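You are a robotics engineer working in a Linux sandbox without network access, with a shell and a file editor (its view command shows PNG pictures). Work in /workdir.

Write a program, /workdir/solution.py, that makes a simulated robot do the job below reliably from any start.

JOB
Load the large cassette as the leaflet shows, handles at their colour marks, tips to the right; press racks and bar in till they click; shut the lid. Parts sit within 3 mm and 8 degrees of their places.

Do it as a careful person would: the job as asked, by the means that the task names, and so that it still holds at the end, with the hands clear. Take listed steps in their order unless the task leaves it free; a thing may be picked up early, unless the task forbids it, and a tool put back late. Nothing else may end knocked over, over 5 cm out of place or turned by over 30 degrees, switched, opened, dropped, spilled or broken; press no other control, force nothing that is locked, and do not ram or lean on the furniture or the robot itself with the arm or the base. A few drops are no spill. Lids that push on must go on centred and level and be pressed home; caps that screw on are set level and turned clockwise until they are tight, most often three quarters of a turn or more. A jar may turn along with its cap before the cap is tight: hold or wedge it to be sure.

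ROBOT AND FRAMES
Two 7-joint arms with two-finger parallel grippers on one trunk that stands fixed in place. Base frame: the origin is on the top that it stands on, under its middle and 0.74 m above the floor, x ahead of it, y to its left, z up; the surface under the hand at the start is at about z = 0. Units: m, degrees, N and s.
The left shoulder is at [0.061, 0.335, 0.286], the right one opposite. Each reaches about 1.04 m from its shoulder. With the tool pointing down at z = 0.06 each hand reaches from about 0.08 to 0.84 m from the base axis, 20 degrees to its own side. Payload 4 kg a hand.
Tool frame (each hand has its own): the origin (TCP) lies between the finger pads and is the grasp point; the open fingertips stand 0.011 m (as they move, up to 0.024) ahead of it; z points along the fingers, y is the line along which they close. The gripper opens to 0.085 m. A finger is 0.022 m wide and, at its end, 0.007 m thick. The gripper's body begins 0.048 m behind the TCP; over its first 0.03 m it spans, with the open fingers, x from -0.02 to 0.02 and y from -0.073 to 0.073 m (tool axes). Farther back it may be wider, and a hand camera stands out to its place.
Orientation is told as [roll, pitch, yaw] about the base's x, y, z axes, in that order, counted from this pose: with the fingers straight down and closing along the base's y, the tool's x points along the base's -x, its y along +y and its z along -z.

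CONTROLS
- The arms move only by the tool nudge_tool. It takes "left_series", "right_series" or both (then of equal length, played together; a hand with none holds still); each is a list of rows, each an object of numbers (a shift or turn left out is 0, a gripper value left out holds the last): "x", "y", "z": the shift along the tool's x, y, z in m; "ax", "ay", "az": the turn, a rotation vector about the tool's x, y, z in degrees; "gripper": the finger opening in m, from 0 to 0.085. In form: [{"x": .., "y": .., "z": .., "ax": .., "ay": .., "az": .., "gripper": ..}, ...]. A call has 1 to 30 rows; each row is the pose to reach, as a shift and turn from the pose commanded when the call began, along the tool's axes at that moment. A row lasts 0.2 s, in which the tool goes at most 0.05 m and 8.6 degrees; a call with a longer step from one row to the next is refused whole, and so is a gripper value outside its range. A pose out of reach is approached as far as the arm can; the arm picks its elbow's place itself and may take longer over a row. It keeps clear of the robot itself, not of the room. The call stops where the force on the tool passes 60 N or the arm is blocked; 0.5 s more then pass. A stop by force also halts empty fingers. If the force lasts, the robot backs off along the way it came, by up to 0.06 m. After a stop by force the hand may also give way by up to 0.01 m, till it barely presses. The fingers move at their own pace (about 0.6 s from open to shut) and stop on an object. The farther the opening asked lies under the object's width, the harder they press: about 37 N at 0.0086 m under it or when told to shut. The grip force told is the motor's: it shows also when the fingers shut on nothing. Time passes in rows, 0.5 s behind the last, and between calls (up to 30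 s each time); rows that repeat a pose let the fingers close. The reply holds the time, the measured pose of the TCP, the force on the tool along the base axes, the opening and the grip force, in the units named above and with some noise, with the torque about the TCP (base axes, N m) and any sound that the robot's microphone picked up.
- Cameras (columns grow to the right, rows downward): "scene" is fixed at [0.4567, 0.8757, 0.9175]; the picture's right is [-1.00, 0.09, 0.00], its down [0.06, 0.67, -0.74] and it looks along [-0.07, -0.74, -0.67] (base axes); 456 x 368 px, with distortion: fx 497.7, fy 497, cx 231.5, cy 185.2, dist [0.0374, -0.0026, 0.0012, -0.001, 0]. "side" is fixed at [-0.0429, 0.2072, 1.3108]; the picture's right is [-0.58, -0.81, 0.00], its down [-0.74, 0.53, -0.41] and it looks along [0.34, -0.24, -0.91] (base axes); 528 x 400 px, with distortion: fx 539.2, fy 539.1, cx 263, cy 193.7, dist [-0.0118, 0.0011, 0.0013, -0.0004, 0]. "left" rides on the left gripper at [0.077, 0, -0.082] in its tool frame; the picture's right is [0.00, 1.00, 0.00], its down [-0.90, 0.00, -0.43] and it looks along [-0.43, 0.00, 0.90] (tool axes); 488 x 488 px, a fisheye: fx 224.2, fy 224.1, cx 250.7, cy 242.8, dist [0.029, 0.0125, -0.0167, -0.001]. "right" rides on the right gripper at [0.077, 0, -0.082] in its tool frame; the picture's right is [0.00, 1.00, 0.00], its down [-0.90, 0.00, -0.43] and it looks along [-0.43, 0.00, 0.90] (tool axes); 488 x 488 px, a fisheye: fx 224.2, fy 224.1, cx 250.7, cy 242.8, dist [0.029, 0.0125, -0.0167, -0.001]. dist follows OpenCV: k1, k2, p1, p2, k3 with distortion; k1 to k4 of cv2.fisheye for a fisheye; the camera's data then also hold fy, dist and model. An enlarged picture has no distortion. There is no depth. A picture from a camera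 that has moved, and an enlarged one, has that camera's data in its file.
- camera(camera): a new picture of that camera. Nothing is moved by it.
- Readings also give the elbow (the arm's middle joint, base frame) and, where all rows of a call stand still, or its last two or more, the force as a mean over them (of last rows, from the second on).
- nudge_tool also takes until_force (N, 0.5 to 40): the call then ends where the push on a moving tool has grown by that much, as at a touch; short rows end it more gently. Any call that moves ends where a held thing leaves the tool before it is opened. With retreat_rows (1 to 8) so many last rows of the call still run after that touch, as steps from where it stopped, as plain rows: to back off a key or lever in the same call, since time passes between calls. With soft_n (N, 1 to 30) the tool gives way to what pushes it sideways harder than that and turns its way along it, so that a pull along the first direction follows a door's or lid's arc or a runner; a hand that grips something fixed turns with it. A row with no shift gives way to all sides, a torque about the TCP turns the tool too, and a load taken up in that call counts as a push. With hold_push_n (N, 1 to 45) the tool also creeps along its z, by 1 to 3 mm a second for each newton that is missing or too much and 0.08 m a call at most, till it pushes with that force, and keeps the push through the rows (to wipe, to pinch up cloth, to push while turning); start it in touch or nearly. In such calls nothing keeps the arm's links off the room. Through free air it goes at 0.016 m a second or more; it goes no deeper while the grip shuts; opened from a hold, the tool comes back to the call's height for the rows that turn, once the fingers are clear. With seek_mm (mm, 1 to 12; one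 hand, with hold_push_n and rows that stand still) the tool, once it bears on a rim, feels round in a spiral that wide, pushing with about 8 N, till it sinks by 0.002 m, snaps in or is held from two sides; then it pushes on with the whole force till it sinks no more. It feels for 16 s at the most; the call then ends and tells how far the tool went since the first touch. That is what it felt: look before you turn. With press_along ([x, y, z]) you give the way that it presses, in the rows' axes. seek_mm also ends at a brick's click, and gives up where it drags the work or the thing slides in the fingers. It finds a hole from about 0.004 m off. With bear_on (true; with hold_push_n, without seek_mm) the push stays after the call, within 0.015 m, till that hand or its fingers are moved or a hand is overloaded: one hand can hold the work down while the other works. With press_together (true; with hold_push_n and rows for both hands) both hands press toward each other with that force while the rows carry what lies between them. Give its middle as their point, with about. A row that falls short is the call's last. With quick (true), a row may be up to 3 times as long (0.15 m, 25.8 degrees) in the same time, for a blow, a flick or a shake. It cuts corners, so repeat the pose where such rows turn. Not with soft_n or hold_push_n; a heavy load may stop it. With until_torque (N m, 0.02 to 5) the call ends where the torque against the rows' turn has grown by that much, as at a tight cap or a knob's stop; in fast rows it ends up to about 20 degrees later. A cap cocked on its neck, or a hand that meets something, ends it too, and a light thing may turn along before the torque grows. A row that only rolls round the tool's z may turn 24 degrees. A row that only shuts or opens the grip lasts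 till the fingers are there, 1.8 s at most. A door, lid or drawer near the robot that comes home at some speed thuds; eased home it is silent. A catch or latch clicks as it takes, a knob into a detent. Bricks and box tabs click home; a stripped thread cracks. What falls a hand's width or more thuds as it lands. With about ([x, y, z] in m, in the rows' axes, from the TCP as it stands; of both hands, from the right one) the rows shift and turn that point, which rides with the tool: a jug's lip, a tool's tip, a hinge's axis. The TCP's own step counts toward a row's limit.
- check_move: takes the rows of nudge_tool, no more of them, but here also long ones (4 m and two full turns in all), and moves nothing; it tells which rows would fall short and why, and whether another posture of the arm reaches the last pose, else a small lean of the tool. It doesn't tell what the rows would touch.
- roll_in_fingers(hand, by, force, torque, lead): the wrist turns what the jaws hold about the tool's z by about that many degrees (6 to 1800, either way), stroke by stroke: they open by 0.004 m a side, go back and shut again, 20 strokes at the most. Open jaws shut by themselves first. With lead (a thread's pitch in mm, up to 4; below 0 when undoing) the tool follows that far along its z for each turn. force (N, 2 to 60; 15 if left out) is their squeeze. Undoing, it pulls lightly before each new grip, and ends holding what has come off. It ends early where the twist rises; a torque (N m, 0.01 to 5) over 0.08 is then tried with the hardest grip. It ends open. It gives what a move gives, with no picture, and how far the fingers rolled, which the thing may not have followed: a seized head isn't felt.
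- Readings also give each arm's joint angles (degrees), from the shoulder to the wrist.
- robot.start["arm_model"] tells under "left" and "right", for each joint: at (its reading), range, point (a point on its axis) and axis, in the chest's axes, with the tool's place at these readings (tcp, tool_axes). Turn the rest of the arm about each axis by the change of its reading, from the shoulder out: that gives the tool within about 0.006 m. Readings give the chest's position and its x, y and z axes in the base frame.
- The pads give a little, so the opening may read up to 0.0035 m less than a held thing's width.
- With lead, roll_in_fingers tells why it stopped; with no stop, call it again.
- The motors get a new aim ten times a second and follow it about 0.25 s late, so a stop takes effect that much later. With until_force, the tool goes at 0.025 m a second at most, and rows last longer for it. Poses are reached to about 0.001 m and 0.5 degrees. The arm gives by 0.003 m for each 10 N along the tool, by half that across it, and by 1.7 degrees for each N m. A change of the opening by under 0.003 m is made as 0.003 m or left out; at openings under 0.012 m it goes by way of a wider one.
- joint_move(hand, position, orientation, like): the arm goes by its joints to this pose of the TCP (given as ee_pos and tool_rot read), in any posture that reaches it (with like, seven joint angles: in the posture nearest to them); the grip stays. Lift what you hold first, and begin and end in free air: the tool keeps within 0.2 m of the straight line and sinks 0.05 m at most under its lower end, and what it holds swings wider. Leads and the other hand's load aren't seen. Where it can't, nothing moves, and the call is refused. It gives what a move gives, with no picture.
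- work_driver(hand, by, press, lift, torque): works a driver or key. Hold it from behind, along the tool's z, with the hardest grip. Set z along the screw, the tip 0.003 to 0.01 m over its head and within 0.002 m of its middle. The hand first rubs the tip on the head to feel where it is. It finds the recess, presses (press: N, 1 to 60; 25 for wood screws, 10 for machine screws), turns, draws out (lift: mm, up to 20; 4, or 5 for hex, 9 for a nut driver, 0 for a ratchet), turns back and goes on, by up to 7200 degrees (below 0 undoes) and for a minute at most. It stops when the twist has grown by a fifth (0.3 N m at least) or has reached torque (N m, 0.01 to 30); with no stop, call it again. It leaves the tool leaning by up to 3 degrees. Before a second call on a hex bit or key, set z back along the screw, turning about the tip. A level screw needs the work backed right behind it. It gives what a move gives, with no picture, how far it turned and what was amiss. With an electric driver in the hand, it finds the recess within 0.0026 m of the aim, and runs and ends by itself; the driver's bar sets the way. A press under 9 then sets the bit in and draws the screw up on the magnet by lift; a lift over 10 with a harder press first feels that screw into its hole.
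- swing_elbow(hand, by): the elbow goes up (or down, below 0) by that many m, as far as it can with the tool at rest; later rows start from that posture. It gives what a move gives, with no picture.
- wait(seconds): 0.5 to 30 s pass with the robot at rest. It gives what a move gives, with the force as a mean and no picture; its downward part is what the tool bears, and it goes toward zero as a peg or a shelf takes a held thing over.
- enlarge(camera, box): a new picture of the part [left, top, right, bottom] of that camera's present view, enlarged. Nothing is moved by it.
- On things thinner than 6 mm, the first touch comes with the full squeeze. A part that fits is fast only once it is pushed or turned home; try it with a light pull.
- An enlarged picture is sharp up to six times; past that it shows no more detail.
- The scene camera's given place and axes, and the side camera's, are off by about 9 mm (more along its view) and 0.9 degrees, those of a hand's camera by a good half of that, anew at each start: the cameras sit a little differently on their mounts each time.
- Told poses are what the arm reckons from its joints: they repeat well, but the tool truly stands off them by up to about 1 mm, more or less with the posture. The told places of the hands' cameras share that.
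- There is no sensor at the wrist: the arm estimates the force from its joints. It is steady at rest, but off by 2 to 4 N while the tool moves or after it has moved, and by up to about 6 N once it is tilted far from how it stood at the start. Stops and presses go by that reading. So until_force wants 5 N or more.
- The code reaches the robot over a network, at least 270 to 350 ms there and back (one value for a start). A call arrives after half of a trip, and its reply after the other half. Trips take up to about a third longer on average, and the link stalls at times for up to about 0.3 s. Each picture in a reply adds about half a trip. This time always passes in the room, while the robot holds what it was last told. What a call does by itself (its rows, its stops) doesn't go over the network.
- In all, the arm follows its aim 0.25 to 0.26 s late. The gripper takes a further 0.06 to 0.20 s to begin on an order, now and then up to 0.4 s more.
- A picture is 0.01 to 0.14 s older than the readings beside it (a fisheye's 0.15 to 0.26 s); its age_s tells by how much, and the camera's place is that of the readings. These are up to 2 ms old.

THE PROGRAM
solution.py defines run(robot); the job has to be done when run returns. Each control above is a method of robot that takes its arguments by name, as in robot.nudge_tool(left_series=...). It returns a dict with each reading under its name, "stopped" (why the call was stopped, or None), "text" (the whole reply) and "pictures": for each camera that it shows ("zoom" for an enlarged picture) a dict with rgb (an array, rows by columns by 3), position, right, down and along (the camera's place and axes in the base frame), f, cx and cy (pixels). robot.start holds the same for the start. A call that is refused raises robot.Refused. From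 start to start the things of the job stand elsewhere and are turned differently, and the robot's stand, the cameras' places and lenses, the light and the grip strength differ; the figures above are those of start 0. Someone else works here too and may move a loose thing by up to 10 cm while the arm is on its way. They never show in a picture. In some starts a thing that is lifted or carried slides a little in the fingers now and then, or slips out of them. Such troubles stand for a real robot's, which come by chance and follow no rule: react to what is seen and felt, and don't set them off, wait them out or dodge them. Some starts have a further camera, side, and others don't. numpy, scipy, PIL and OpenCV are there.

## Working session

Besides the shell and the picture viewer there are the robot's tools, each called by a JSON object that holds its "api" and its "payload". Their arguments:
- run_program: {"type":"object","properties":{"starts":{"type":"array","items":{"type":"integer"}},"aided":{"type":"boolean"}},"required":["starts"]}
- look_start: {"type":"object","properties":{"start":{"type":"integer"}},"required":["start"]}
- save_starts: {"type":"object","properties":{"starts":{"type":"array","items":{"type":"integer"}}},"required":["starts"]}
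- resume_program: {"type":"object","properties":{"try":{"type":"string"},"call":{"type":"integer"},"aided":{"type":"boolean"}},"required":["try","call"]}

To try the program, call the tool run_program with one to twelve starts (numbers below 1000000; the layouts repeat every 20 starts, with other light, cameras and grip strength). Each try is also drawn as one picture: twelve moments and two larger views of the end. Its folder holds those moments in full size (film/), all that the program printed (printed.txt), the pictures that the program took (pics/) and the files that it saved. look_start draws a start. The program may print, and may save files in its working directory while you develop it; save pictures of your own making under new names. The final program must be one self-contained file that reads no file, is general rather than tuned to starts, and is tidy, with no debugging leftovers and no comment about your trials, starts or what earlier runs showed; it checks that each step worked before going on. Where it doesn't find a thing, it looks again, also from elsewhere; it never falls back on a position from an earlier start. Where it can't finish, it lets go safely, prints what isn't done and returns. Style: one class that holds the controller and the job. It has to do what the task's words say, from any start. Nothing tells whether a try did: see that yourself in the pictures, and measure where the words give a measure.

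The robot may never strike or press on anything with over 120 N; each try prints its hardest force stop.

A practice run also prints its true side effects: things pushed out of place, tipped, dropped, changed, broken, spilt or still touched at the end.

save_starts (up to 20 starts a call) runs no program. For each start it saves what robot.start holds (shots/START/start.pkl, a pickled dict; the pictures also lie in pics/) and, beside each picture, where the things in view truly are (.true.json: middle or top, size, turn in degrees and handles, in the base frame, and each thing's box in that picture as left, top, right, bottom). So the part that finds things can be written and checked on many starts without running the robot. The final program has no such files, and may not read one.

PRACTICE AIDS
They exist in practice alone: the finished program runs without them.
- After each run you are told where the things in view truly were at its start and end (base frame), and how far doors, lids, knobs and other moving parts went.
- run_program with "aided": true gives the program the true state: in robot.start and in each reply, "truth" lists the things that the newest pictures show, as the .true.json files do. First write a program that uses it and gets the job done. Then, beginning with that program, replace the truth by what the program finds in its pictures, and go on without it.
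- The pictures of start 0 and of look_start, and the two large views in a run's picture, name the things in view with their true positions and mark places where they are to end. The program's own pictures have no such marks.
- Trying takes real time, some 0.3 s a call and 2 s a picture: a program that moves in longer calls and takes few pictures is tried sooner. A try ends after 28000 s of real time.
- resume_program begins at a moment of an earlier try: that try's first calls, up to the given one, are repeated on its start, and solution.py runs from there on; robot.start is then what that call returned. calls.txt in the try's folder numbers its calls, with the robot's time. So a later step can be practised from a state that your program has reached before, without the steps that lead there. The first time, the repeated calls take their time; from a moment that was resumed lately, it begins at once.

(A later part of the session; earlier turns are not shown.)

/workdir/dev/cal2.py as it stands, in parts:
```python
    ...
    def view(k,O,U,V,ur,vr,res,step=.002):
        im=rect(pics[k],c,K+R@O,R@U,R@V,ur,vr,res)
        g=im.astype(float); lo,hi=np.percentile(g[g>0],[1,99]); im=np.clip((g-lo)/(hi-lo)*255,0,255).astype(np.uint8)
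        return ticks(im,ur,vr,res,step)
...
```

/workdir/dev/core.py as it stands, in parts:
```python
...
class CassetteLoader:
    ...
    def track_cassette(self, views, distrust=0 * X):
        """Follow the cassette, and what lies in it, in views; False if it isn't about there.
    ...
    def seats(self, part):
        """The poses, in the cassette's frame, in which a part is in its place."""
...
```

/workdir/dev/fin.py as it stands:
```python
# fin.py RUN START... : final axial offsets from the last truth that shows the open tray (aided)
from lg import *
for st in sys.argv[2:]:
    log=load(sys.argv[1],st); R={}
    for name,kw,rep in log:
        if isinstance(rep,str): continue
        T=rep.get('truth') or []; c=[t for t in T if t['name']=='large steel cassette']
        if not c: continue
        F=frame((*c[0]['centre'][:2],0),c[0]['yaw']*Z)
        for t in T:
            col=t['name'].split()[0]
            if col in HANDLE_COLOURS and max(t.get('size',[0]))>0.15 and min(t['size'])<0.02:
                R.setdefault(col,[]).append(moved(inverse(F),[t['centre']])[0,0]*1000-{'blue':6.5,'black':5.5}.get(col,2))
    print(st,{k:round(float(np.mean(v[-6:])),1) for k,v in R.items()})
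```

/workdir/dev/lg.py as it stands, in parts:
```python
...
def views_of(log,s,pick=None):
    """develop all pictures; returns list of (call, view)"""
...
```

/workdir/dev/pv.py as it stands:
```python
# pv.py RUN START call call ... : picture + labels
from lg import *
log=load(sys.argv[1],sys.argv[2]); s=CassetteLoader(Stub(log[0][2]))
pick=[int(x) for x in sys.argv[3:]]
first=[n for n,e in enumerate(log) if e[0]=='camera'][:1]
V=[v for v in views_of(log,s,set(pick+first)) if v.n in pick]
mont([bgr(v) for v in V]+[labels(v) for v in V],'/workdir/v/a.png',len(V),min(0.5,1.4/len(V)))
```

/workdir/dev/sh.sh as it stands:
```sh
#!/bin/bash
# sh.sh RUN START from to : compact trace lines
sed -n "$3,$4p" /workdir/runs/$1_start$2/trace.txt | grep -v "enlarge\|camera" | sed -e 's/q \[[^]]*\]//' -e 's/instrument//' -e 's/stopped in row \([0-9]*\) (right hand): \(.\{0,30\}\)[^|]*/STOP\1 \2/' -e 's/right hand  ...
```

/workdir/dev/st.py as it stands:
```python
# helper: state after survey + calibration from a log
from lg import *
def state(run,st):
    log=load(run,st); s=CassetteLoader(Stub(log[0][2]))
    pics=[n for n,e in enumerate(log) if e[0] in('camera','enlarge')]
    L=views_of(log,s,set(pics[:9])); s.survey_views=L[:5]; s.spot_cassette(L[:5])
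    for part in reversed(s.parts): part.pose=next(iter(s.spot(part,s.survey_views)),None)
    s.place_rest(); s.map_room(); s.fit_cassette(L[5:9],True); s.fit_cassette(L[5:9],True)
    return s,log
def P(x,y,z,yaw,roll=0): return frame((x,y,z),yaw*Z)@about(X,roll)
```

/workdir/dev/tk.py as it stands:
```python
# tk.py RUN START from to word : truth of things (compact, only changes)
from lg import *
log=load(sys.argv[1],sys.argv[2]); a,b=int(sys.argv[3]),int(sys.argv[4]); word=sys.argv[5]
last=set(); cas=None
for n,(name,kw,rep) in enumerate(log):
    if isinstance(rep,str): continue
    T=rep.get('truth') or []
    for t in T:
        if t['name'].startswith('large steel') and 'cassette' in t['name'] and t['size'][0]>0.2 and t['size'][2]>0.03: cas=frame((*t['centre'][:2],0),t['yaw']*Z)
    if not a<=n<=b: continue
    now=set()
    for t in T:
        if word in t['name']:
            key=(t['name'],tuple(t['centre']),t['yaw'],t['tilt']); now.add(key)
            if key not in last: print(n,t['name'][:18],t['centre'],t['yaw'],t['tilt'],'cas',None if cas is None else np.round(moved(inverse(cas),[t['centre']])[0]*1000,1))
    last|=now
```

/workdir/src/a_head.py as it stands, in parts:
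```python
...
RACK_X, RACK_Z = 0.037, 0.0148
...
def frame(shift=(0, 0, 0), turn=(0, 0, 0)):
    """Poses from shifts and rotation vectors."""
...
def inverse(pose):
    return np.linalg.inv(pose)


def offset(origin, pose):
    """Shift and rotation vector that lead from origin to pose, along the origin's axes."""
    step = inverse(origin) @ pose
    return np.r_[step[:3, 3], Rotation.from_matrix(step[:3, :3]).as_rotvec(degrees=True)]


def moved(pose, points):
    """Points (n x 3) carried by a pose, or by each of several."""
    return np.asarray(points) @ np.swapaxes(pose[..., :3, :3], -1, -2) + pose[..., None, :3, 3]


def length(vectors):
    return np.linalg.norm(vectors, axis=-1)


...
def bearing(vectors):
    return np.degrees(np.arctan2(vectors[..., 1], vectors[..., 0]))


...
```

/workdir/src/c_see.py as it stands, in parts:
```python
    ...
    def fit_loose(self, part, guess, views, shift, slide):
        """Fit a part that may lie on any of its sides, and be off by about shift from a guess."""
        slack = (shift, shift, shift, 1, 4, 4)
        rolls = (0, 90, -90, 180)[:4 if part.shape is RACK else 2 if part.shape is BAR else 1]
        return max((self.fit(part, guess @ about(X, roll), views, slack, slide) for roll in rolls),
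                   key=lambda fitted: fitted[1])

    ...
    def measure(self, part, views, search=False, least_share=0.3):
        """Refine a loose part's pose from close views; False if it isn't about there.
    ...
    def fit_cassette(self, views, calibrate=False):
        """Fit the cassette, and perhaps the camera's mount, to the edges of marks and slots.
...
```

{"api": "run_program", "payload": {"starts": [20,21,22,28,35,38,44,46], "aided": true}}

```text
start 20: the program ran to its end; ended at 689 s after 366 calls; force stops 0; side effects: none; picture: runs/018_start20/film.png
truly, at the start (base frame, m): large steel cassette middle [0.323, -0.176, 0.018], turned 4.0 degrees; blue mirror middle [0.37, 0.057, 0.019], turned -66.0 degrees; yellow probe middle [0.427, 0.087, 0.019], turned -66.0 degrees; red scaler middle [0.28, 0.022, 0.019], turned -66.0 degrees; green plugger middle [0.397, 0.074, 0.019], turned -66.0 degrees; purple burnisher middle [0.309, 0.035, 0.019], turned -66.0 degrees; black spatula middle [0.34, 0.045, 0.019], turned -66.0 degrees; notched rack middle [0.3, -0.308, 0.009], turned -90.0 degrees; notched rack middle [0.408, -0.374, 0.006], turned -90.0 degrees; orange holding bar middle [0.285, -0.437, 0.005], turned -87.0 degrees; large cassette lid middle [0.314, -0.049, 0.125], turned to 112.0 degrees (shut 0.0, open 112.0); leaflet middle [0.622, 0.156, 0.133], turned -79.0 degrees; instrument rest middle [0.347, 0.067, 0.01], turned -66.0 degrees; red waste tray middle [0.28, 0.31, 0.014], turned -90.0 degrees
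truly, at the end (base frame, m): large steel cassette middle [0.323, -0.174, 0.018], turned 5.0 degrees; blue mirror middle [0.323, -0.111, 0.019], turned 5.0 degrees; yellow probe middle [0.322, -0.137, 0.019], turned 5.0 degrees; red scaler middle [0.325, -0.161, 0.019], turned 5.0 degrees; green plugger middle [0.326, -0.187, 0.019], turned 5.0 degrees; purple burnisher middle [0.327, -0.211, 0.019], turned 5.0 degrees; black spatula middle [0.335, -0.236, 0.019], turned 5.0 degrees; notched rack middle [0.286, -0.178, 0.015], turned 5.0 degrees; notched rack middle [0.36, -0.171, 0.015], turned -175.0 degrees; orange holding bar middle [0.323, -0.174, 0.029], turned -174.0 degrees; large cassette lid middle [0.323, -0.177, 0.037], turned to -0.0 degrees (shut 0.0, open 112.0); green trap lid middle [0.29, 0.5, 0.107], turned -90.0 degrees; instrument rest middle [0.347, 0.067, 0.01], turned -66.0 degrees; clogged strainer middle [0.26, 0.665, 0.04], turned -90.0 degrees; suction trap middle [0.29, 0.5, 0.049], turned -90.0 degrees
truly, parts that move: large cassette lid turns from 0 (shut) to 112 (open) degrees: 112 at the start, -0 to 112 on the way, -0 at the end; ultraviolet cabinet door turns from 0 (shut) to 110 (open) degrees: 0 at the start, 0 to 0 on the way, 0 at the end
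The cassette is loaded and shut.
t=689 picks=211211121

start 21: the program ran to its end; ended at 657 s after 362 calls; force stops 0; side effects: none; picture: runs/018_start21/film.png
truly, at the start (base frame, m): large steel cassette middle [0.42, -0.157, 0.018], turned -90.0 degrees; blue mirror middle [0.254, 0.104, 0.019], turned -110.0 degrees; yellow probe middle [0.315, 0.086, 0.019], turned -110.0 degrees; red scaler middle [0.165, 0.141, 0.019], turned -110.0 degrees; green plugger middle [0.285, 0.097, 0.019], turned -110.0 degrees; purple burnisher middle [0.195, 0.13, 0.019], turned -110.0 degrees; black spatula middle [0.224, 0.116, 0.019], turned -110.0 degrees; notched rack middle [0.147, -0.297, 0.006], turned -179.0 degrees; notched rack middle [0.181, -0.106, 0.006], turned 154.0 degrees; orange holding bar middle [0.371, -0.361, 0.005], turned -147.0 degrees; large cassette lid middle [0.547, -0.158, 0.125], turned to 112.0 degrees (shut 0.0, open 112.0); leaflet middle [0.554, 0.175, 0.133], turned -87.0 degrees; instrument rest middle [0.244, 0.127, 0.01], turned -110.0 degrees; red waste tray middle [0.28, 0.36, 0.014], turned -90.0 degrees
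truly, at the end (base frame, m): large steel cassette middle [0.423, -0.157, 0.018], turned -91.0 degrees; blue mirror middle [0.486, -0.164, 0.019], turned -91.0 degrees; yellow probe middle [0.461, -0.16, 0.019], turned -91.0 degrees; red scaler middle [0.435, -0.159, 0.019], turned -91.0 degrees; green plugger middle [0.411, -0.157, 0.019], turned -91.0 degrees; purple burnisher middle [0.386, -0.159, 0.019], turned -91.0 degrees; black spatula middle [0.36, -0.162, 0.019], turned -91.0 degrees; notched rack middle [0.422, -0.194, 0.015], turned -91.0 degrees; notched rack middle [0.424, -0.12, 0.015], turned 89.0 degrees; orange holding bar middle [0.423, -0.157, 0.029], turned 89.0 degrees; large cassette lid middle [0.421, -0.157, 0.037], turned to -0.0 degrees (shut 0.0, open 112.0); green trap lid middle [0.29, 0.55, 0.107], turned -90.0 degrees; suction trap middle [0.29, 0.55, 0.049], turned -90.0 degrees; clogged strainer middle [0.26, 0.715, 0.04], turned -90.0 degrees; instrument rest middle [0.244, 0.127, 0.01], turned -110.0 degrees
truly, parts that move: large cassette lid turns from 0 (shut) to 112 (open) degrees: 112 at the start, -0 to 112 on the way, -0 at the end; ultraviolet cabinet door turns from 0 (shut) to 110 (open) degrees: 0 at the start, 0 to 0 on the way, 0 at the end; ultraviolet cabinet power switch turns from 0 (shut) to 50 (open) degrees: -0 at the start, -0 to -0 on the way, -0 at the end
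Setback: the fingers missed the second rack
The cassette is loaded and shut.
t=657 picks=241111111

start 22: the program ran to its end; ended at 724 s after 379 calls; force stops 0; side effects: none; picture: runs/018_start22/film.png
truly, at the start (base frame, m): large steel cassette middle [0.229, -0.065, 0.018], turned 0.0 degrees; blue mirror middle [0.265, 0.19, 0.019], turned -105.0 degrees; yellow probe middle [0.328, 0.178, 0.019], turned -105.0 degrees; red scaler middle [0.174, 0.218, 0.019], turned -105.0 degrees; green plugger middle [0.297, 0.186, 0.019], turned -105.0 degrees; purple burnisher middle [0.205, 0.21, 0.019], turned -105.0 degrees; black spatula middle [0.235, 0.199, 0.019], turned -105.0 degrees; notched rack middle [0.352, -0.215, 0.009], turned -104.0 degrees; notched rack middle [0.302, -0.364, 0.006], turned -89.0 degrees; orange holding bar middle [0.262, -0.299, 0.005], turned -70.0 degrees; leaflet middle [0.52, 0.223, 0.133], turned -99.0 degrees; large cassette lid middle [0.229, 0.063, 0.125], turned to 112.0 degrees (shut 0.0, open 112.0); instrument rest middle [0.254, 0.212, 0.01], turned -105.0 degrees; red waste tray middle [0.23, 0.41, 0.014], turned -90.0 degrees
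truly, at the end (base frame, m): large steel cassette middle [0.228, -0.065, 0.018], turned -1.0 degrees; blue mirror middle [0.235, -0.003, 0.019], turned -1.0 degrees; yellow probe middle [0.23, -0.028, 0.019], turned -1.0 degrees; red scaler middle [0.23, -0.053, 0.019], turned -1.0 degrees; green plugger middle [0.23, -0.078, 0.019], turned -1.0 degrees; purple burnisher middle [0.231, -0.103, 0.019], turned -1.0 degrees; black spatula middle [0.232, -0.128, 0.019], turned -1.0 degrees; notched rack middle [0.265, -0.066, 0.015], turned -1.0 degrees; notched rack middle [0.191, -0.065, 0.015], turned 179.0 degrees; orange holding bar middle [0.228, -0.065, 0.029], turned -1.0 degrees; large cassette lid middle [0.228, -0.068, 0.037], turned to -0.0 degrees (shut 0.0, open 112.0); green trap lid middle [0.24, 0.6, 0.107], turned -90.0 degrees; suction trap middle [0.24, 0.6, 0.049], turned -90.0 degrees; clogged strainer middle [0.21, 0.765, 0.04], turned -90.0 degrees; red waste tray middle [0.23, 0.41, 0.014], turned -90.0 degrees; instrument rest middle [0.256, 0.211, 0.01], turned -104.0 degrees
truly, parts that move: large cassette lid turns from 0 (shut) to 112 (open) degrees: 112 at the start, -0 to 112 on the way, -0 at the end; ultraviolet cabinet door turns from 0 (shut) to 110 (open) degrees: 0 at the start, 0 to 0 on the way, 0 at the end; ultraviolet cabinet power switch turns from 0 (shut) to 50 (open) degrees: -0 at the start, -0 to -0 on the way, -0 at the end
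Setback: stopped in row 5 (right hand): the held thing left the tool; the commanded pose is now the measured one
The cassette is loaded and shut.
t=724 picks=132111121

start 28: the program ran to its end; ended at 783 s after 419 calls; force stops 0; side effects: none; picture: runs/018_start28/film.png
truly, at the start (base frame, m): large steel cassette middle [0.185, -0.12, 0.018], turned 7.0 degrees; blue mirror middle [0.255, 0.086, 0.019], turned -86.0 degrees; yellow probe middle [0.318, 0.095, 0.019], turned -86.0 degrees; red scaler middle [0.158, 0.083, 0.019], turned -86.0 degrees; green plugger middle [0.286, 0.093, 0.019], turned -86.0 degrees; purple burnisher middle [0.19, 0.085, 0.019], turned -86.0 degrees; black spatula middle [0.223, 0.084, 0.019], turned -86.0 degrees; notched rack middle [0.306, -0.251, 0.009], turned -84.0 degrees; notched rack middle [0.368, -0.092, 0.006], turned 144.0 degrees; orange holding bar middle [0.275, -0.332, 0.005], turned -105.0 degrees; leaflet middle [0.611, 0.194, 0.133], turned -104.0 degrees; red waste tray middle [0.28, 0.36, 0.014], turned -90.0 degrees; instrument rest middle [0.236, 0.103, 0.01], turned -86.0 degrees; large cassette lid middle [0.17, 0.007, 0.125], turned to 112.0 degrees (shut 0.0, open 112.0); green trap lid middle [0.29, 0.55, 0.107], turned -90.0 degrees; mouth prop middle [0.35, -0.65, 0.129], turned 110.0 degrees
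truly, at the end (base frame, m): large steel cassette middle [0.185, -0.121, 0.018], turned 6.0 degrees; blue mirror middle [0.186, -0.057, 0.019], turned 6.0 degrees; yellow probe middle [0.185, -0.083, 0.019], turned 6.0 degrees; red scaler middle [0.186, -0.108, 0.019], turned 6.0 degrees; green plugger middle [0.189, -0.133, 0.019], turned 6.0 degrees; purple burnisher middle [0.191, -0.157, 0.019], turned 6.0 degrees; black spatula middle [0.196, -0.183, 0.019], turned 6.0 degrees; notched rack middle [0.222, -0.117, 0.015], turned 6.0 degrees; notched rack middle [0.149, -0.124, 0.015], turned -174.0 degrees; orange holding bar middle [0.185, -0.121, 0.029], turned 6.0 degrees; large cassette lid middle [0.186, -0.123, 0.037], turned to -0.0 degrees (shut 0.0, open 112.0); green trap lid middle [0.29, 0.55, 0.107], turned -90.0 degrees; instrument rest middle [0.237, 0.103, 0.01], turned -86.0 degrees; suction trap middle [0.29, 0.55, 0.049], turned -90.0 degrees; clogged strainer middle [0.26, 0.715, 0.04], turned -90.0 degrees
truly, parts that move: large cassette lid turns from 0 (shut) to 112 (open) degrees: 112 at the start, -0 to 112 on the way, -0 at the end; ultraviolet cabinet door turns from 0 (shut) to 110 (open) degrees: 0 at the start, 0 to 0 on the way, 0 at the end; ultraviolet cabinet power switch turns from 0 (shut) to 50 (open) degrees: -0 at the start, -0 to -0 on the way, -0 at the end
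Setback: the black instrument is no longer where it was
The cassette is loaded and shut.
t=783 picks=122212121

start 35: the program ran to its end; ended at 683 s after 379 calls; force stops 0; side effects: none; picture: runs/018_start35/film.png
truly, at the start (base frame, m): large steel cassette middle [0.342, -0.117, 0.018], turned -77.0 degrees; blue mirror middle [0.313, 0.138, 0.019], turned -73.0 degrees; yellow probe middle [0.373, 0.161, 0.019], turned -73.0 degrees; red scaler middle [0.22, 0.115, 0.019], turned -73.0 degrees; green plugger middle [0.342, 0.151, 0.019], turned -73.0 degrees; purple burnisher middle [0.25, 0.124, 0.019], turned -73.0 degrees; black spatula middle [0.282, 0.13, 0.019], turned -73.0 degrees; notched rack middle [0.423, -0.378, 0.006], turned 94.0 degrees; notched rack middle [0.111, -0.13, 0.006], turned 20.0 degrees; orange holding bar middle [0.256, -0.309, 0.005], turned 82.0 degrees; large cassette lid middle [0.466, -0.088, 0.125], turned to 112.0 degrees (shut 0.0, open 112.0); leaflet middle [0.593, 0.179, 0.133], turned -87.0 degrees; red waste tray middle [0.28, 0.36, 0.014], turned -90.0 degrees; green trap lid middle [0.29, 0.55, 0.107], turned -90.0 degrees; instrument rest middle [0.292, 0.151, 0.01], turned -73.0 degrees; suction trap middle [0.29, 0.55, 0.049], turned -90.0 degrees
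truly, at the end (base frame, m): large steel cassette middle [0.339, -0.117, 0.018], turned -77.0 degrees; blue mirror middle [0.402, -0.109, 0.019], turned -77.0 degrees; yellow probe middle [0.377, -0.11, 0.019], turned -77.0 degrees; red scaler middle [0.352, -0.115, 0.019], turned -77.0 degrees; green plugger middle [0.328, -0.121, 0.019], turned -77.0 degrees; purple burnisher middle [0.303, -0.127, 0.019], turned -77.0 degrees; black spatula middle [0.28, -0.135, 0.019], turned -77.0 degrees; notched rack middle [0.348, -0.153, 0.015], turned -77.0 degrees; notched rack middle [0.331, -0.081, 0.015], turned -77.0 degrees; orange holding bar middle [0.339, -0.117, 0.029], turned 103.0 degrees; large cassette lid middle [0.337, -0.117, 0.037], turned to -0.0 degrees (shut 0.0, open 112.0); green trap lid middle [0.29, 0.55, 0.107], turned -90.0 degrees; suction trap middle [0.29, 0.55, 0.049], turned -90.0 degrees; clogged strainer middle [0.26, 0.715, 0.04], turned -90.0 degrees; instrument rest middle [0.296, 0.152, 0.01], turned -73.0 degrees
truly, parts that move: large cassette lid turns from 0 (shut) to 112 (open) degrees: 112 at the start, -0 to 112 on the way, -0 at the end; ultraviolet cabinet door turns from 0 (shut) to 110 (open) degrees: 0 at the start, 0 to 0 on the way, 0 at the end; ultraviolet cabinet power switch turns from 0 (shut) to 50 (open) degrees: -0 at the start, -0 to -0 on the way, -0 at the end
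The cassette is loaded and shut.
t=683 picks=321111111

start 38: the program ran to its end; ended at 694 s after 367 calls; force stops 0; side effects: none; picture: runs/018_start38/film.png
truly, at the start (base frame, m): large steel cassette middle [0.383, -0.12, 0.018], turned -84.0 degrees; blue mirror middle [0.356, 0.142, 0.019], turned -55.0 degrees; yellow probe middle [0.406, 0.183, 0.019], turned -55.0 degrees; red scaler middle [0.275, 0.091, 0.019], turned -55.0 degrees; green plugger middle [0.38, 0.164, 0.019], turned -55.0 degrees; purple burnisher middle [0.301, 0.109, 0.019], turned -55.0 degrees; black spatula middle [0.329, 0.125, 0.019], turned -55.0 degrees; notched rack middle [0.354, -0.262, 0.009], turned -89.0 degrees; notched rack middle [0.155, -0.04, 0.006], turned 4.0 degrees; orange holding bar middle [0.312, -0.341, 0.005], turned -71.0 degrees; large cassette lid middle [0.51, -0.107, 0.125], turned to 112.0 degrees (shut 0.0, open 112.0); instrument rest middle [0.332, 0.148, 0.01], turned -55.0 degrees; leaflet middle [0.644, 0.122, 0.133], turned -97.0 degrees; red waste tray middle [0.28, 0.36, 0.014], turned -90.0 degrees; green trap lid middle [0.29, 0.55, 0.107], turned -90.0 degrees
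truly, at the end (base frame, m): large steel cassette middle [0.384, -0.12, 0.018], turned -85.0 degrees; blue mirror middle [0.448, -0.121, 0.019], turned -85.0 degrees; yellow probe middle [0.422, -0.117, 0.019], turned -85.0 degrees; red scaler middle [0.397, -0.121, 0.019], turned -85.0 degrees; green plugger middle [0.372, -0.123, 0.019], turned -85.0 degrees; purple burnisher middle [0.347, -0.125, 0.019], turned -85.0 degrees; black spatula middle [0.322, -0.131, 0.019], turned -85.0 degrees; notched rack middle [0.381, -0.083, 0.015], turned 95.0 degrees; notched rack middle [0.387, -0.157, 0.015], turned 95.0 degrees; orange holding bar middle [0.384, -0.12, 0.029], turned 95.0 degrees; large cassette lid middle [0.382, -0.12, 0.037], turned to -0.0 degrees (shut 0.0, open 112.0); green trap lid middle [0.29, 0.55, 0.107], turned -90.0 degrees; suction trap middle [0.29, 0.55, 0.049], turned -90.0 degrees; clogged strainer middle [0.26, 0.715, 0.04], turned -90.0 degrees; instrument rest middle [0.332, 0.148, 0.01], turned -55.0 degrees
truly, parts that move: large cassette lid turns from 0 (shut) to 112 (open) degrees: 112 at the start, -0 to 112 on the way, -0 at the end; ultraviolet cabinet door turns from 0 (shut) to 110 (open) degrees: 0 at the start, 0 to 0 on the way, 0 at the end; ultraviolet cabinet power switch turns from 0 (shut) to 50 (open) degrees: -0 at the start, -0 to -0 on the way, -0 at the end
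The cassette is loaded and shut.
t=694 picks=122111211

start 44: the program ran to its end; ended at 814 s after 415 calls; force stops 0; side effects: none; picture: runs/018_start44/film.png
truly, at the start (base frame, m): large steel cassette middle [0.259, -0.565, 0.018], turned 5.0 degrees; blue mirror middle [0.351, -0.346, 0.019], turned -91.0 degrees; yellow probe middle [0.415, -0.342, 0.019], turned -91.0 degrees; red scaler middle [0.255, -0.34, 0.019], turned -91.0 degrees; green plugger middle [0.383, -0.341, 0.019], turned -91.0 degrees; purple burnisher middle [0.287, -0.34, 0.019], turned -91.0 degrees; black spatula middle [0.319, -0.344, 0.019], turned -91.0 degrees; notched rack middle [0.213, -0.705, 0.009], turned -92.0 degrees; notched rack middle [0.061, -0.702, 0.006], turned 152.0 degrees; orange holding bar middle [0.339, -0.796, 0.005], turned -102.0 degrees; large cassette lid middle [0.248, -0.438, 0.125], turned to 112.0 degrees (shut 0.0, open 112.0); green trap lid middle [0.24, 0.1, 0.107], turned -90.0 degrees; red waste tray middle [0.23, -0.09, 0.014], turned -90.0 degrees; suction trap middle [0.24, 0.1, 0.049], turned -90.0 degrees; leaflet middle [0.587, -0.261, 0.133], turned -85.0 degrees; instrument rest middle [0.335, -0.327, 0.01], turned -91.0 degrees
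truly, at the end (base frame, m): large steel cassette middle [0.259, -0.57, 0.018], turned 5.0 degrees; blue mirror middle [0.261, -0.507, 0.019], turned 5.0 degrees; yellow probe middle [0.257, -0.532, 0.019], turned 5.0 degrees; red scaler middle [0.26, -0.557, 0.019], turned 5.0 degrees; green plugger middle [0.261, -0.582, 0.019], turned 5.0 degrees; purple burnisher middle [0.265, -0.607, 0.019], turned 5.0 degrees; black spatula middle [0.27, -0.632, 0.019], turned 5.0 degrees; notched rack middle [0.222, -0.573, 0.015], turned 5.0 degrees; notched rack middle [0.296, -0.567, 0.015], turned 5.0 degrees; orange holding bar middle [0.259, -0.57, 0.029], turned 5.0 degrees; large cassette lid middle [0.259, -0.572, 0.037], turned to -0.0 degrees (shut 0.0, open 112.0); instrument rest middle [0.339, -0.327, 0.01], turned -91.0 degrees
truly, parts that move: large cassette lid turns from 0 (shut) to 112 (open) degrees: 112 at the start, -0 to 112 on the way, -0 at the end; ultraviolet cabinet door turns from 0 (shut) to 110 (open) degrees: 0 at the start, 0 to 0 on the way, 0 at the end
Setback: the fingers missed the second rack
Setback: the fingers missed the blue instrument
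The cassette is loaded and shut.
t=813 picks=132111131

start 46: the program ran to its end; ended at 608 s after 337 calls; force stops 0; side effects: none; picture: runs/018_start46/film.png
truly, at the start (base frame, m): large steel cassette middle [0.349, -0.199, 0.018], turned -170.0 degrees; blue mirror middle [0.261, 0.013, 0.019], turned -92.0 degrees; yellow probe middle [0.326, 0.015, 0.019], turned -92.0 degrees; red scaler middle [0.166, 0.021, 0.019], turned -92.0 degrees; green plugger middle [0.294, 0.016, 0.019], turned -92.0 degrees; purple burnisher middle [0.198, 0.02, 0.019], turned -92.0 degrees; black spatula middle [0.23, 0.015, 0.019], turned -92.0 degrees; notched rack middle [0.283, -0.532, 0.006], turned 112.0 degrees; notched rack middle [0.281, -0.367, 0.009], turned -116.0 degrees; orange holding bar middle [0.182, -0.444, 0.005], turned 82.0 degrees; large cassette lid middle [0.373, -0.324, 0.125], turned to 112.0 degrees (shut 0.0, open 112.0); instrument rest middle [0.245, 0.032, 0.01], turned -92.0 degrees; leaflet middle [0.651, 0.093, 0.133], turned -94.0 degrees; red waste tray middle [0.28, 0.26, 0.014], turned -90.0 degrees; mouth prop middle [0.35, -0.75, 0.129], turned 110.0 degrees; ultraviolet cabinet door middle [0.433, -0.824, 0.237], turned to 0.0 degrees (shut 0.0, open 110.0)
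truly, at the end (base frame, m): large steel cassette middle [0.35, -0.201, 0.018], turned -169.0 degrees; blue mirror middle [0.355, -0.263, 0.019], turned -169.0 degrees; yellow probe middle [0.356, -0.238, 0.019], turned -169.0 degrees; red scaler middle [0.351, -0.214, 0.019], turned -169.0 degrees; green plugger middle [0.346, -0.189, 0.019], turned -169.0 degrees; purple burnisher middle [0.341, -0.164, 0.019], turned -169.0 degrees; black spatula middle [0.333, -0.14, 0.019], turned -169.0 degrees; notched rack middle [0.387, -0.194, 0.015], turned 11.0 degrees; notched rack middle [0.314, -0.208, 0.015], turned 11.0 degrees; orange holding bar middle [0.35, -0.201, 0.029], turned -169.0 degrees; large cassette lid middle [0.35, -0.199, 0.037], turned to -0.0 degrees (shut 0.0, open 112.0); instrument rest middle [0.249, 0.032, 0.01], turned -92.0 degrees; green trap lid middle [0.29, 0.45, 0.107], turned -90.0 degrees; clogged strainer middle [0.26, 0.615, 0.04], turned -90.0 degrees; suction trap middle [0.29, 0.45, 0.049], turned -90.0 degrees
truly, parts that move: large cassette lid turns from 0 (shut) to 112 (open) degrees: 112 at the start, -0 to 112 on the way, -0 at the end; ultraviolet cabinet door turns from 0 (shut) to 110 (open) degrees: 0 at the start, 0 to 0 on the way, 0 at the end
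The cassette is loaded and shut.
t=608 picks=311111111
```

```bash
cd /workdir/dev; python fin.py 018 20 21 22 28 35 38 44 46; for s in 21 44 28; do echo == $s; grep -n -B7 -E "!! pick" ../runs/018_start$s/trace.txt | grep -v "enlarge" | sed -e 's/q \[[^]]*\]//' -e 's/, /,/g' | cut -c1-140; done; grep -n "plan " ../runs/018_start{21,44}/trace.txt | grep "second rack\|blue" | sed -e 's/.*trace.txt://' -e 's/instrument//' | cut -c1-190
```

```text
20 {'blue': -1.0, 'yellow': 0.2, 'red': 1.1, 'green': -0.1, 'purple': -1.2, 'black': 1.1}
21 {'blue': -0.6, 'yellow': 0.3, 'red': -0.2, 'green': -1.8, 'purple': 0.6, 'black': 0.6}
22 {'blue': -0.6, 'yellow': -0.6, 'red': -0.2, 'green': 0.2, 'purple': 1.7, 'black': -0.4}
28 {'blue': 1.2, 'yellow': 2.0, 'red': 0.4, 'green': 0.7, 'purple': 0.2, 'black': -1.0}
35 {'blue': -0.1, 'yellow': -0.3, 'red': -1.0, 'green': -0.6, 'purple': -0.4, 'black': -1.2}
38 {'blue': 0.1, 'yellow': -1.7, 'red': 0.1, 'green': -0.1, 'purple': -0.2, 'black': 0.1}
44 {'blue': 1.0, 'yellow': -0.7, 'red': 0.1, 'green': -1.1, 'purple': 0.8, 'black': 0.1}
46 {'blue': 0.4, 'yellow': -0.8, 'red': -0.5, 'green': -0.4, 'purple': -0.2, 'black': -0.5}
== 21
189->> pick [second rack P(0.1641 -0.0702 0.0088 y-90.1 p-0.0 r0.0)]
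190-#124 nudge t=238 [0.1646,-0.0814,0.0919] [-0.2,-9.8,-90.1] F [-0.2,0.8,0.2] g 0.0184  
191-#125 nudge t=239 [0.1642,-0.0811,0.0918] [-0.2,-9.8,-90.0] F [-0.6,0.5,0.7] g 0.0231  
193-#127 nudge t=241 [0.1637,-0.0846,0.0626] [-0.2,-10.4,-90.0] F [1.0,0.3,-1.4] g 0.0231  
194-#128 nudge t=244 [0.1634,-0.0894,0.0322] [0.2,-10.1,-90.0] F [0.0,0.3,-0.1] g 0.0231  
195-#129 nudge t=246 [0.1634,-0.0892,0.0322] [0.2,-10.1,-90.0] F [0.0,0.3,-0.1] g 0.0  
196:  !! pick the fingers missed the second rack
== 44
128->> pick [second rack P(0.6114 -0.6659 0.0088 y120.3 p0.0 r0.0)]
129-#84 nudge t=161 [0.6117,-0.666,0.0903] [0.0,-0.2,120.2] F [-2.3,0.3,1.2] g 0.0184  
130-#85 nudge t=162 [0.6114,-0.666,0.0903] [0.0,0.0,120.3] F [-1.7,0.5,1.4] g 0.0235  
132-#87 nudge t=164 [0.6103,-0.6663,0.0616] [0.0,0.0,120.3] F [-1.5,0.4,0.7] g 0.0235  
133-#88 nudge t=168 [0.6115,-0.6655,0.0318] [0.0,0.0,120.3] F [-1.5,-0.4,0.8] g 0.0235  
134-#89 nudge t=170 [0.6105,-0.666,0.0318] [0.0,0.0,120.3] F [-0.6,0.1,0.8] g 0.0  
135:  !! pick the fingers missed the second rack
--
342->> pick [blue instrument P(0.2360 -0.5062 0.0230 y5.1 p-0.0 r0.0)]
343-#211 nudge t=414 [0.216,-0.5445,0.0918] [-29.6,17.4,175.3] F [-1.2,0.5,0.8] g 0.0157  
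344-#212 nudge t=415 [0.2158,-0.5442,0.092] [-29.5,17.5,175.3] F [-1.4,-0.1,0.8] g 0.0165  
346-#214 nudge t=417 [0.2245,-0.5346,0.0667] [-29.6,17.5,176.4] F [-1.9,0.1,1.4] g 0.0165  
347-#215 nudge t=420 [0.2334,-0.5196,0.0418] [-29.6,17.4,176.4] F [-0.8,-0.5,1.3] g 0.0165  
348-#216 nudge t=421 [0.233,-0.5218,0.0452] [-29.6,17.3,176.3] F [-2.9,-2.2,9.7] g 0.0  
349:  !! pick the fingers missed the blue instrument
== 28
178-   plan black instrument P(0.2228 0.0937 0.0190 y-86.2 p0.0 r0.0) -> plan c=6.5 seat=P(-0.0150 -0.0625 0.0190 y0.0 p0.0 r-14.0) roll=0 g
179->> pick [black instrument P(0.2228 0.0937 0.0190 y-86.2 p0.0 r0.0)]
180-#116 nudge t=220 [0.2433,0.1307,0.1197] [1.0,-8.4,-147.8] F [0.5,-1.3,0.8] g 0.0168  
181-#117 nudge t=222 [0.2414,0.1041,0.0959] [-14.2,-9.6,-83.6] F [0.0,-2.4,0.3] g 0.0168  
182-#118 swing t=224 [0.2409,0.1045,0.096] [-14.2,-9.7,-83.7] F [0.2,-2.3,1.1] g 0.0168  right hand out of reach,approached as far as the ar
183-#119 nudge t=226 [0.2425,0.1044,0.0963] [-14.1,-9.7,-83.7] F [0.2,-2.5,0.8] g 0.0208  
185:  !! pick the black instrument is no longer where it was
125:   plan second rack P(0.1455 -0.2962 0.0060 y90.5 p0.0 r90.0) -> plan c=11.7 seat=None roll=90 g=P(0.0154 0.0239 0.0000 y-40.0 p-0.0 r90.0)  
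155:   plan second rack P(0.2303 -0.1769 0.0060 y103.7 p-0.0 r90.0) -> plan c=0.0 seat=None roll=18.0 g=P(-0.0000 0.0217 0.0187 y-90.0 p80.0 r-180.0)  
188:   plan second rack P(0.1641 -0.0702 0.0088 y-90.1 p-0.0 r0.0) -> plan c=1.9 seat=P(0.0370 0.0000 0.0148 y-90.0 p0.0 r0.0) roll=0 g=P(0.0208 0.0000 0.0238 y180.0 p-10.0 r180.0)  
216:   plan second rack P(0.1261 -0.0196 0.0088 y89.5 p0.0 r-0.0) -> plan c=0.8 seat=P(0.0370 0.0000 0.0148 y90.0 p0.0 r0.0) roll=0 g=P(0.0000 0.0000 0.0223 y-0.0 p0.0 r180.0)  
309:   plan blue  P(0.2591 0.1216 0.0190 y-110.3 p-0.0 r-0.0) -> plan c=3.9 seat=P(-0.0150 0.0625 0.0190 y0.0 p0.0 r14.0) roll=0 g=P(0.0058 -0.0074 0.0192 y176.4 p-9.3 r158.7)  
93:   plan second rack P(0.0605 -0.7020 0.0060 y62.2 p-0.0 r90.0) -> plan c=0.0 seat=None roll=18.0 g=P(-0.0000 0.0217 0.0187 y-90.0 p80.0 r-180.0)  
127:   plan second rack P(0.6114 -0.6659 0.0088 y120.3 p0.0 r0.0) -> plan c=0.3 seat=P(0.0370 0.0000 0.0148 y-90.0 p0.0 r0.0) roll=0 g=P(0.0000 0.0000 0.0223 y180.0 p0.0 r180.0)  
155:   plan second rack P(0.6177 -0.7423 0.0088 y120.1 p-0.0 r0.0) -> plan c=0.7 seat=P(0.0370 0.0000 0.0148 y-90.0 p0.0 r0.0) roll=0 g=P(0.0042 0.0000 0.0238 y-0.0 p-10.0 r180.0)  
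290:   plan blue  P(0.3531 -0.3257 0.0190 y-90.7 p-0.0 r-0.0) -> plan c=4.9 seat=P(-0.0150 0.0625 0.0190 y0.0 p0.0 r7.0) roll=0 g=P(-0.0070 -0.0051 0.0207 y172.0 p-29.0 r163.9)  
341:   plan blue  P(0.2360 -0.5062 0.0230 y5.1 p-0.0 r0.0) -> plan c=2.5 seat=P(-0.0150 0.0625 0.0190 y0.0 p0.0 r0.0) roll=0 g=P(-0.0032 -0.0100 0.0188 y-9.7 p17.6 r-150.5)  
376:   plan blue  P(0.2357 -0.5058 0.0231 y5.1 p-0.0 r0.0) -> plan c=2.5 seat=P(-0.0150 0.0625 0.0190 y0.0 p0.0 r0.0) roll=0 g=P(-0.0440 -0.0046 0.0184 y-0.0 p-0.0 r-166.0)  
```

```bash
cd /workdir/dev; ./sh.sh 018 44 300 341 150 | grep -v ">>\|fit_cas" ; python tk.py 018 44 190 262 "blue m" | cut -c1-150; ./sh.sh 018 44 350 420 150 | grep -v "fit_cas\|^#" | cut -c1-130
```

```text
#188 t=360 [0.3422,-0.2983,0.0855] [16.0,-29.0,-98.5] F [0.5,0.4,-0.6] g 0.0097  
   check_grasp  -> . in tool P(-0.0026 0.0014 -0.0235 y-0.7 p-29.9 r-14.3) ov=0.92/1.00
#190 t=368 [0.4335,-0.45,0.1901] [26.4,-1.0,-142.0] F [0.5,1.9,-1.0] g 0.0097  
#191 t=372 [0.399,-0.5216,0.1906] [-13.6,15.6,128.3] F [0.7,2.5,-1.7] g 0.0097  
#192 t=376 [0.3607,-0.5958,0.19] [-7.7,-28.7,43.3] F [1.1,1.0,-0.9] g 0.0097  
#193 t=380 [0.2294,-0.5146,0.0979] [24.0,-28.0,-5.6] F [0.5,0.2,0.0] g 0.0097  
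#194 swing t=382 [0.2298,-0.5151,0.0984] [24.0,-28.0,-5.5] F [-1.2,1.5,-1.0] g 0.0097  oor
   check_grasp  -> . in tool P(-0.0031 0.0017 -0.0233 y0.2 p-30.0 r-13.9) ov=0.89/1.00
#196 t=384 [0.2311,-0.5142,0.0584] [24.0,-27.9,-6.7] F [-0.8,1.2,-0.4] g 0.0097  
#197 t=386 [0.2314,-0.5139,0.0389] [24.0,-27.6,-6.6] F [0.2,3.5,1.3] g 0.0097  
#198 t=387 [0.2311,-0.5154,0.0386] [24.0,-27.7,-6.7] F [-0.1,0.6,-0.4] g 0.0157  
#199 t=389 [0.2214,-0.5222,0.0552] [24.0,-27.7,-6.7] F [-0.2,0.7,-1.7] g 0.0157  
#200 t=390 [0.2071,-0.5331,0.0794] [23.9,-27.7,-6.6] F [-1.7,0.9,-0.9] g 0.0157  
#201 t=393 [0.2353,-0.51,0.136] [-3.3,-16.5,47.5] F [-1.2,-0.2,-0.7] g 0.0157  
#202 t=396 [0.2604,-0.4895,0.1877] [0.1,0.0,90.2] F [-1.8,0.5,0.6] g 0.0157  
#204 t=399 [0.3245,-0.6157,0.2529] [0.2,-0.2,29.7] F [-1.8,1.5,-0.4] g 0.0157  
   measure black  P(0.2494 -0.6298 0.0190 y5.1 p-0.0 r-0.0) -> True  ov=0.87/0.90
   seat_error black  P(0.2494 -0.6298 0.0190 y5.1 p-0.0 r-0.0) -> -0.0004 [[-0.4,0.1,-0.0,0.0,0.0,-0.1]] 
   measure blue  P(0.2359 -0.5061 0.0190 y5.4 p-0.0 r0.0) -> True  ov=0.92/0.86
   seat_error blue  P(0.2359 -0.5061 0.0190 y5.4 p-0.0 r0.0) -> -0.0025 [[-2.5,-0.4,-0.0,-0.0,0.0,0.1]] 
#206 t=402 [0.2731,-0.4845,0.1557] [-0.1,0.1,60.2] F [-0.2,0.0,0.8] g 0.0157  
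   measure blue  P(0.2362 -0.5053 0.0190 y5.3 p-0.0 r0.0) -> True  ov=0.94/0.86
#208 t=406 [0.2359,-0.506,0.1562] [0.0,-0.1,150.1] F [0.2,1.2,-0.2] g 0.0157  
#209 t=409 [0.1985,-0.5273,0.1564] [0.1,-0.1,-120.0] F [-0.2,1.0,0.7] g 0.0157  
   measure blue  P(0.2360 -0.5062 0.0230 y5.1 p-0.0 r0.0) -> True  ov=0.85/0.86
   seat_error blue  P(0.2360 -0.5062 0.0230 y5.1 p-0.0 r0.0) -> inf [[-3.2,-0.8,4.0,-0.0,0.0,0.1]] 
   plan blue  P(0.2360 -0.5062 0.0230 y5.1 p-0.0 r0.0) -> plan c=2.5 seat=P(-0.0150 0.0625 0.0190 y0.0 p0.0 r0.0) roll=0 g=P(-0.0032 -0.0100 0.0188 y-
190 blue mirror [0.431, -0.469, 0.162] -127.0 29 cas [178.8  81.7 162. ]
191 blue mirror [0.402, -0.513, 0.157] 118.0 54 cas [146.1  40.4 157. ]
192 blue mirror [0.383, -0.58, 0.169] 39.0 23 cas [121.3 -24.7 169. ]
193 blue mirror [0.256, -0.504, 0.079] 6.0 5 cas [ 1.4 62.1 79. ]
194 blue mirror [0.256, -0.505, 0.079] 6.0 5 cas [ 1.3 61.1 79. ]
196 blue mirror [0.258, -0.504, 0.039] 5.0 5 cas [ 3.4 61.9 39. ]
197 blue mirror [0.258, -0.504, 0.02] 5.0 5 cas [ 3.4 61.9 20. ]
198 blue mirror [0.258, -0.504, 0.019] 5.0 15 cas [ 3.4 61.9 19. ]
216 blue mirror [0.258, -0.503, 0.019] 5.0 10 cas [ 3.5 62.9 19. ]
234 blue mirror [0.259, -0.515, 0.071] 5.0 15 cas [ 3.4 50.9 71. ]
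236 blue mirror [0.26, -0.496, 0.076] 5.0 15 cas [ 6.1 69.7 76. ]
237 blue mirror [0.26, -0.496, 0.075] 5.0 15 cas [ 6.1 69.7 75. ]
238 blue mirror [0.262, -0.502, 0.035] 5.0 15 cas [ 7.6 63.6 35. ]
239 blue mirror [0.262, -0.503, 0.02] 5.0 15 cas [ 7.5 62.6 20. ]
240 blue mirror [0.262, -0.503, 0.019] 5.0 15 cas [ 7.5 62.6 19. ]
  !! advance the fingers missed the blue 
>> review []
>> find_cassette []
   measure black  P(0.2497 -0.6297 0.0190 y5.2 p-0.0 r-0.0) -> True  ov=0.87/0.90
   seat_error black  P(0.2497 -0.6297 0.0190 y5.2 p-0.0 r-0.0) -> -0.0003 [[-0.3,0.1,-0.0,0.0,0.0,-0.1]] 
   measure blue  P(0.2361 -0.5055 0.0190 y5.4 p-0.0 r0.0) -> True  ov=0.91/0.86
   seat_error blue  P(0.2361 -0.5055 0.0190 y5.4 p-0.0 r0.0) -> -0.0025 [[-2.5,0.0,-0.0,-0.0,0.0,0.1]] 
>> advance [blue  P(0.2361 -0.5055 0.0190 y5.4 p-0.0 r0.0)]
>> find [blue  P(0.2361 -0.5055 0.0190 y5.4 p-0.0 r0.0)]
   measure blue  P(0.2361 -0.5049 0.0190 y5.2 p-0.0 r0.0) -> True  ov=0.95/0.86
   measure blue  P(0.2357 -0.5058 0.0231 y5.1 p-0.0 r0.0) -> True  ov=0.85/0.86
   seat_error blue  P(0.2357 -0.5058 0.0231 y5.1 p-0.0 r0.0) -> inf [[-3.4,-0.4,4.1,0.0,0.0,-0.0]] 
   plan blue  P(0.2357 -0.5058 0.0231 y5.1 p-0.0 r0.0) -> plan c=2.5 seat=P(-0.0150 0.0625 0.0190 y0.0 p0.0 r0.0) roll=0 g=P(-0.04
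>> pick [blue  P(0.2357 -0.5058 0.0231 y5.1 p-0.0 r0.0)]
   check_grasp  -> . in tool P(-0.0440 0.0015 -0.0189 y-179.9 p0.0 r-14.1) ov=0.93/0.86
>> insert []
   check_grasp  -> . in tool P(-0.0439 0.0015 -0.0186 y-179.9 p0.1 r-14.2) ov=0.93/1.00
>> review []
>> find_cassette []
   measure black  P(0.2490 -0.6294 0.0190 y5.2 p-0.0 r-0.0) -> True  ov=0.86/0.88
   seat_error black  P(0.2490 -0.6294 0.0190 y5.2 p-0.0 r-0.0) -> -0.0008 [[-0.8,0.2,-0.0,0.0,0.0,-0.1]] 
   measure blue  P(0.2387 -0.5048 0.0190 y5.0 p-0.0 r0.0) -> True  ov=0.89/0.90
   seat_error blue  P(0.2387 -0.5048 0.0190 y5.0 p-0.0 r0.0) -> 0.0006 [[0.6,0.2,-0.0,0.0,0.0,-0.3]] 
>> advance [yellow  P(0.4172 -0.3269 0.0190 y89.1 p0.0 r0.0)]
>> find [yellow  P(0.4172 -0.3269 0.0190 y89.1 p0.0 r0.0)]
   measure yellow  P(0.4171 -0.3273 0.0190 y89.3 p0.0 r0.0) -> True  ov=0.92/1.00
   measure yellow  P(0.4173 -0.3271 0.0190 y89.3 p-0.0 r-0.0) -> True  ov=0.92/1.00
   measure purple  P(0.2894 -0.3257 0.0190 y89.5 p-0.0 r-0.0) -> True  ov=0.89/1.00
   measure green  P(0.3853 -0.3265 0.0190 y89.3 p-0.0 r0.0) -> True  ov=0.82/1.00
   measure red  P(0.2575 -0.3259 0.0190 y89.5 p-0.0 r-0.0) -> True  ov=0.87/1.00
   seat_error yellow  P(0.4173 -0.3271 0.0190 y-90.7 p0.0 r0.0) -> inf [] 
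```

```bash
cd /workdir/dev; python pv.py 018 44 207 210
```

```text
(no output)
```

View /workdir/v/a.png

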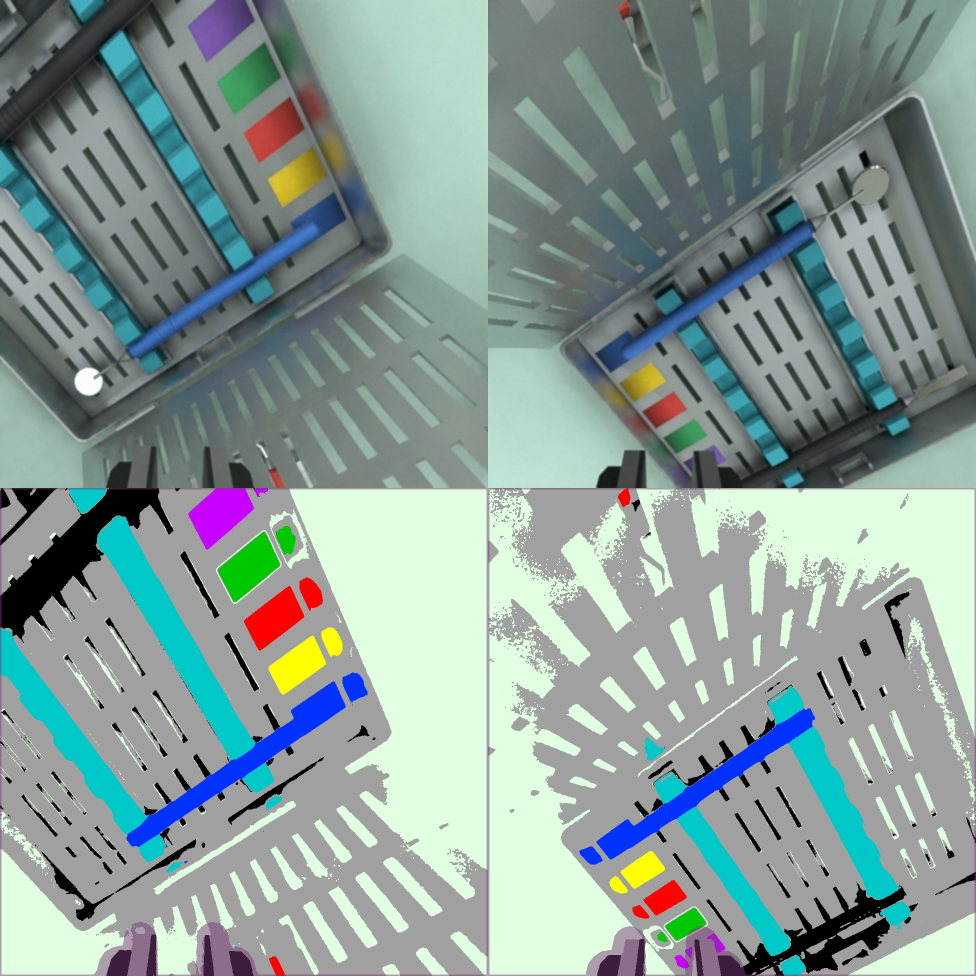

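```bash
cd /workdir/dev; cat > t25.py <<'EOF'
from st import *
import re
def align(s,view):
    known=s.cassette; s.fit_cassette([view]); d=offset(known,s.cassette)
    view.told,s.cassette=known@inverse(s.cassette)@view.told,known
    return length(d[:2])
R={0:[],1:[]}; D=[]
for spec in sys.argv[1:]:
    run,st=spec.split(':'); s,log=state(run,st)
    tr=open(f'/workdir/runs/{run}_start{st}/trace.txt').read().split('\n')
    idx=[i for i,l in enumerate(tr) if l.startswith('>> review')]
    for i in idx[3::2]:
        ns=[]; j=i
        while 'fit_cassette' not in tr[j]:
            m=re.match(r'#(\d+) enlarge',tr[j]); j+=1
            if m: ns.append(int(m[1]))
        m=re.search(r'P\((\S+) (\S+) \S+ y(\S+)',tr[j]); c=frame((float(m[1]),float(m[2]),0),float(m[3])*Z)
        cols=[]; j+=1
        while not tr[j].startswith(('>>','#')):
            m=re.search(r'measure (\w+) ',tr[j]); j+=1
            if m: cols.append(m[1])
        V=views_of(log,s,set(ns)); T=V[-1].truth+V[0].truth
        ct=[t for t in T if t['name']=='large steel cassette'][0]; F=frame((*ct['centre'][:2],0),bearing(c[:3,0])*Z)
        for mode in (0,1):
            s.cassette=c
            for p in s.parts: p.pose=p.seat=None
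            for p,x in zip(s.racks,(-RACK_X,RACK_X)): p.seat=frame((x,0,RACK_Z),90*Z); p.pose=c@p.seat
            for p in s.instruments:
                if p.colour in cols: p.seat=s.seats(p)[0]; p.pose=c@p.seat
            s.track_cassette(V)
            if mode: D+=[align(s,v) for v in V]
            for p in s.instruments:
                if p.colour in cols:
                    t=[t for t in T if t['name'].startswith(p.colour+' ') and max(t.get('size',[0]))>0.15 and min(t['size'])<0.02][0]
                    true=moved(inverse(F),[t['centre']])[0,0]*1000-{'blue':6.5,'black':5.5}.get(p.colour,2)
                    free=s.fit_loose(p,p.pose,V,0.006,0.012)
                    ok=s.measure(p,V); e=offset(s.cassette@s.seats(p)[0],p.pose)*1000
                    R[mode].append((e[0]-true,e[1],1000*free[0][2,3]-19,np.degrees(free[0][2,0]),free[1],p.colour=='black'))
print('view offsets',np.percentile(D,[50,90,100])*1000)
for m in R:
    a=np.array(R[m],float)
    for b in (0,1):
        q=a[a[:,5]==b]; print(m,b,len(q),'mean',q.mean(0)[:5].round(2),'std',q.std(0)[:5].round(2),'max',abs(q).max(0)[:4].round(1))
EOF
(python t25.py 018:44 018:20 018:21 018:22 017:19 > /tmp/o1 &  python t25.py 018:28 018:38 018:46 017:14 017:17 > /tmp/o2; wait); sleep 5; cat /tmp/o1 /tmp/o2
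```

```text
view offsets [0.277  0.45   0.8377]
0 0 40 mean [-0.04 -0.01 -0.5  -0.57  0.92] std [0.29 0.4  1.4  0.53 0.02] max [0.7 0.9 3.9 1.3]
0 1 17 mean [ 0.41  0.46 -0.05 -1.02  0.82] std [0.48 0.55 1.24 1.25 0.03] max [1.2 1.6 2.7 3.6]
1 0 40 mean [-0.02  0.   -0.06 -0.94  0.92] std [0.28 0.4  0.84 0.66 0.02] max [0.7 0.8 1.7 2.3]
1 1 17 mean [ 0.56  0.4   0.29 -1.14  0.82] std [0.56 0.52 1.02 1.22 0.03] max [1.3 1.5 3.  2.9]
view offsets [0.2464 0.3975 0.6278]
0 0 39 mean [ 0.25  0.02  0.14 -0.43  0.93] std [0.4  0.3  0.72 0.51 0.02] max [0.9 0.7 1.5 1.5]
0 1 15 mean [ 0.48  0.05 -0.27 -0.75  0.84] std [0.53 0.53 1.64 0.68 0.03] max [1.2 1.3 3.9 2.5]
1 0 39 mean [ 0.2   0.01  0.1  -0.41  0.93] std [0.38 0.3  0.62 0.38 0.02] max [0.8 0.7 1.4 1.4]
1 1 15 mean [ 0.51  0.04 -0.19 -0.72  0.84] std [0.53 0.54 1.59 0.61 0.03] max [1.3 1.3 3.2 1.6]
```

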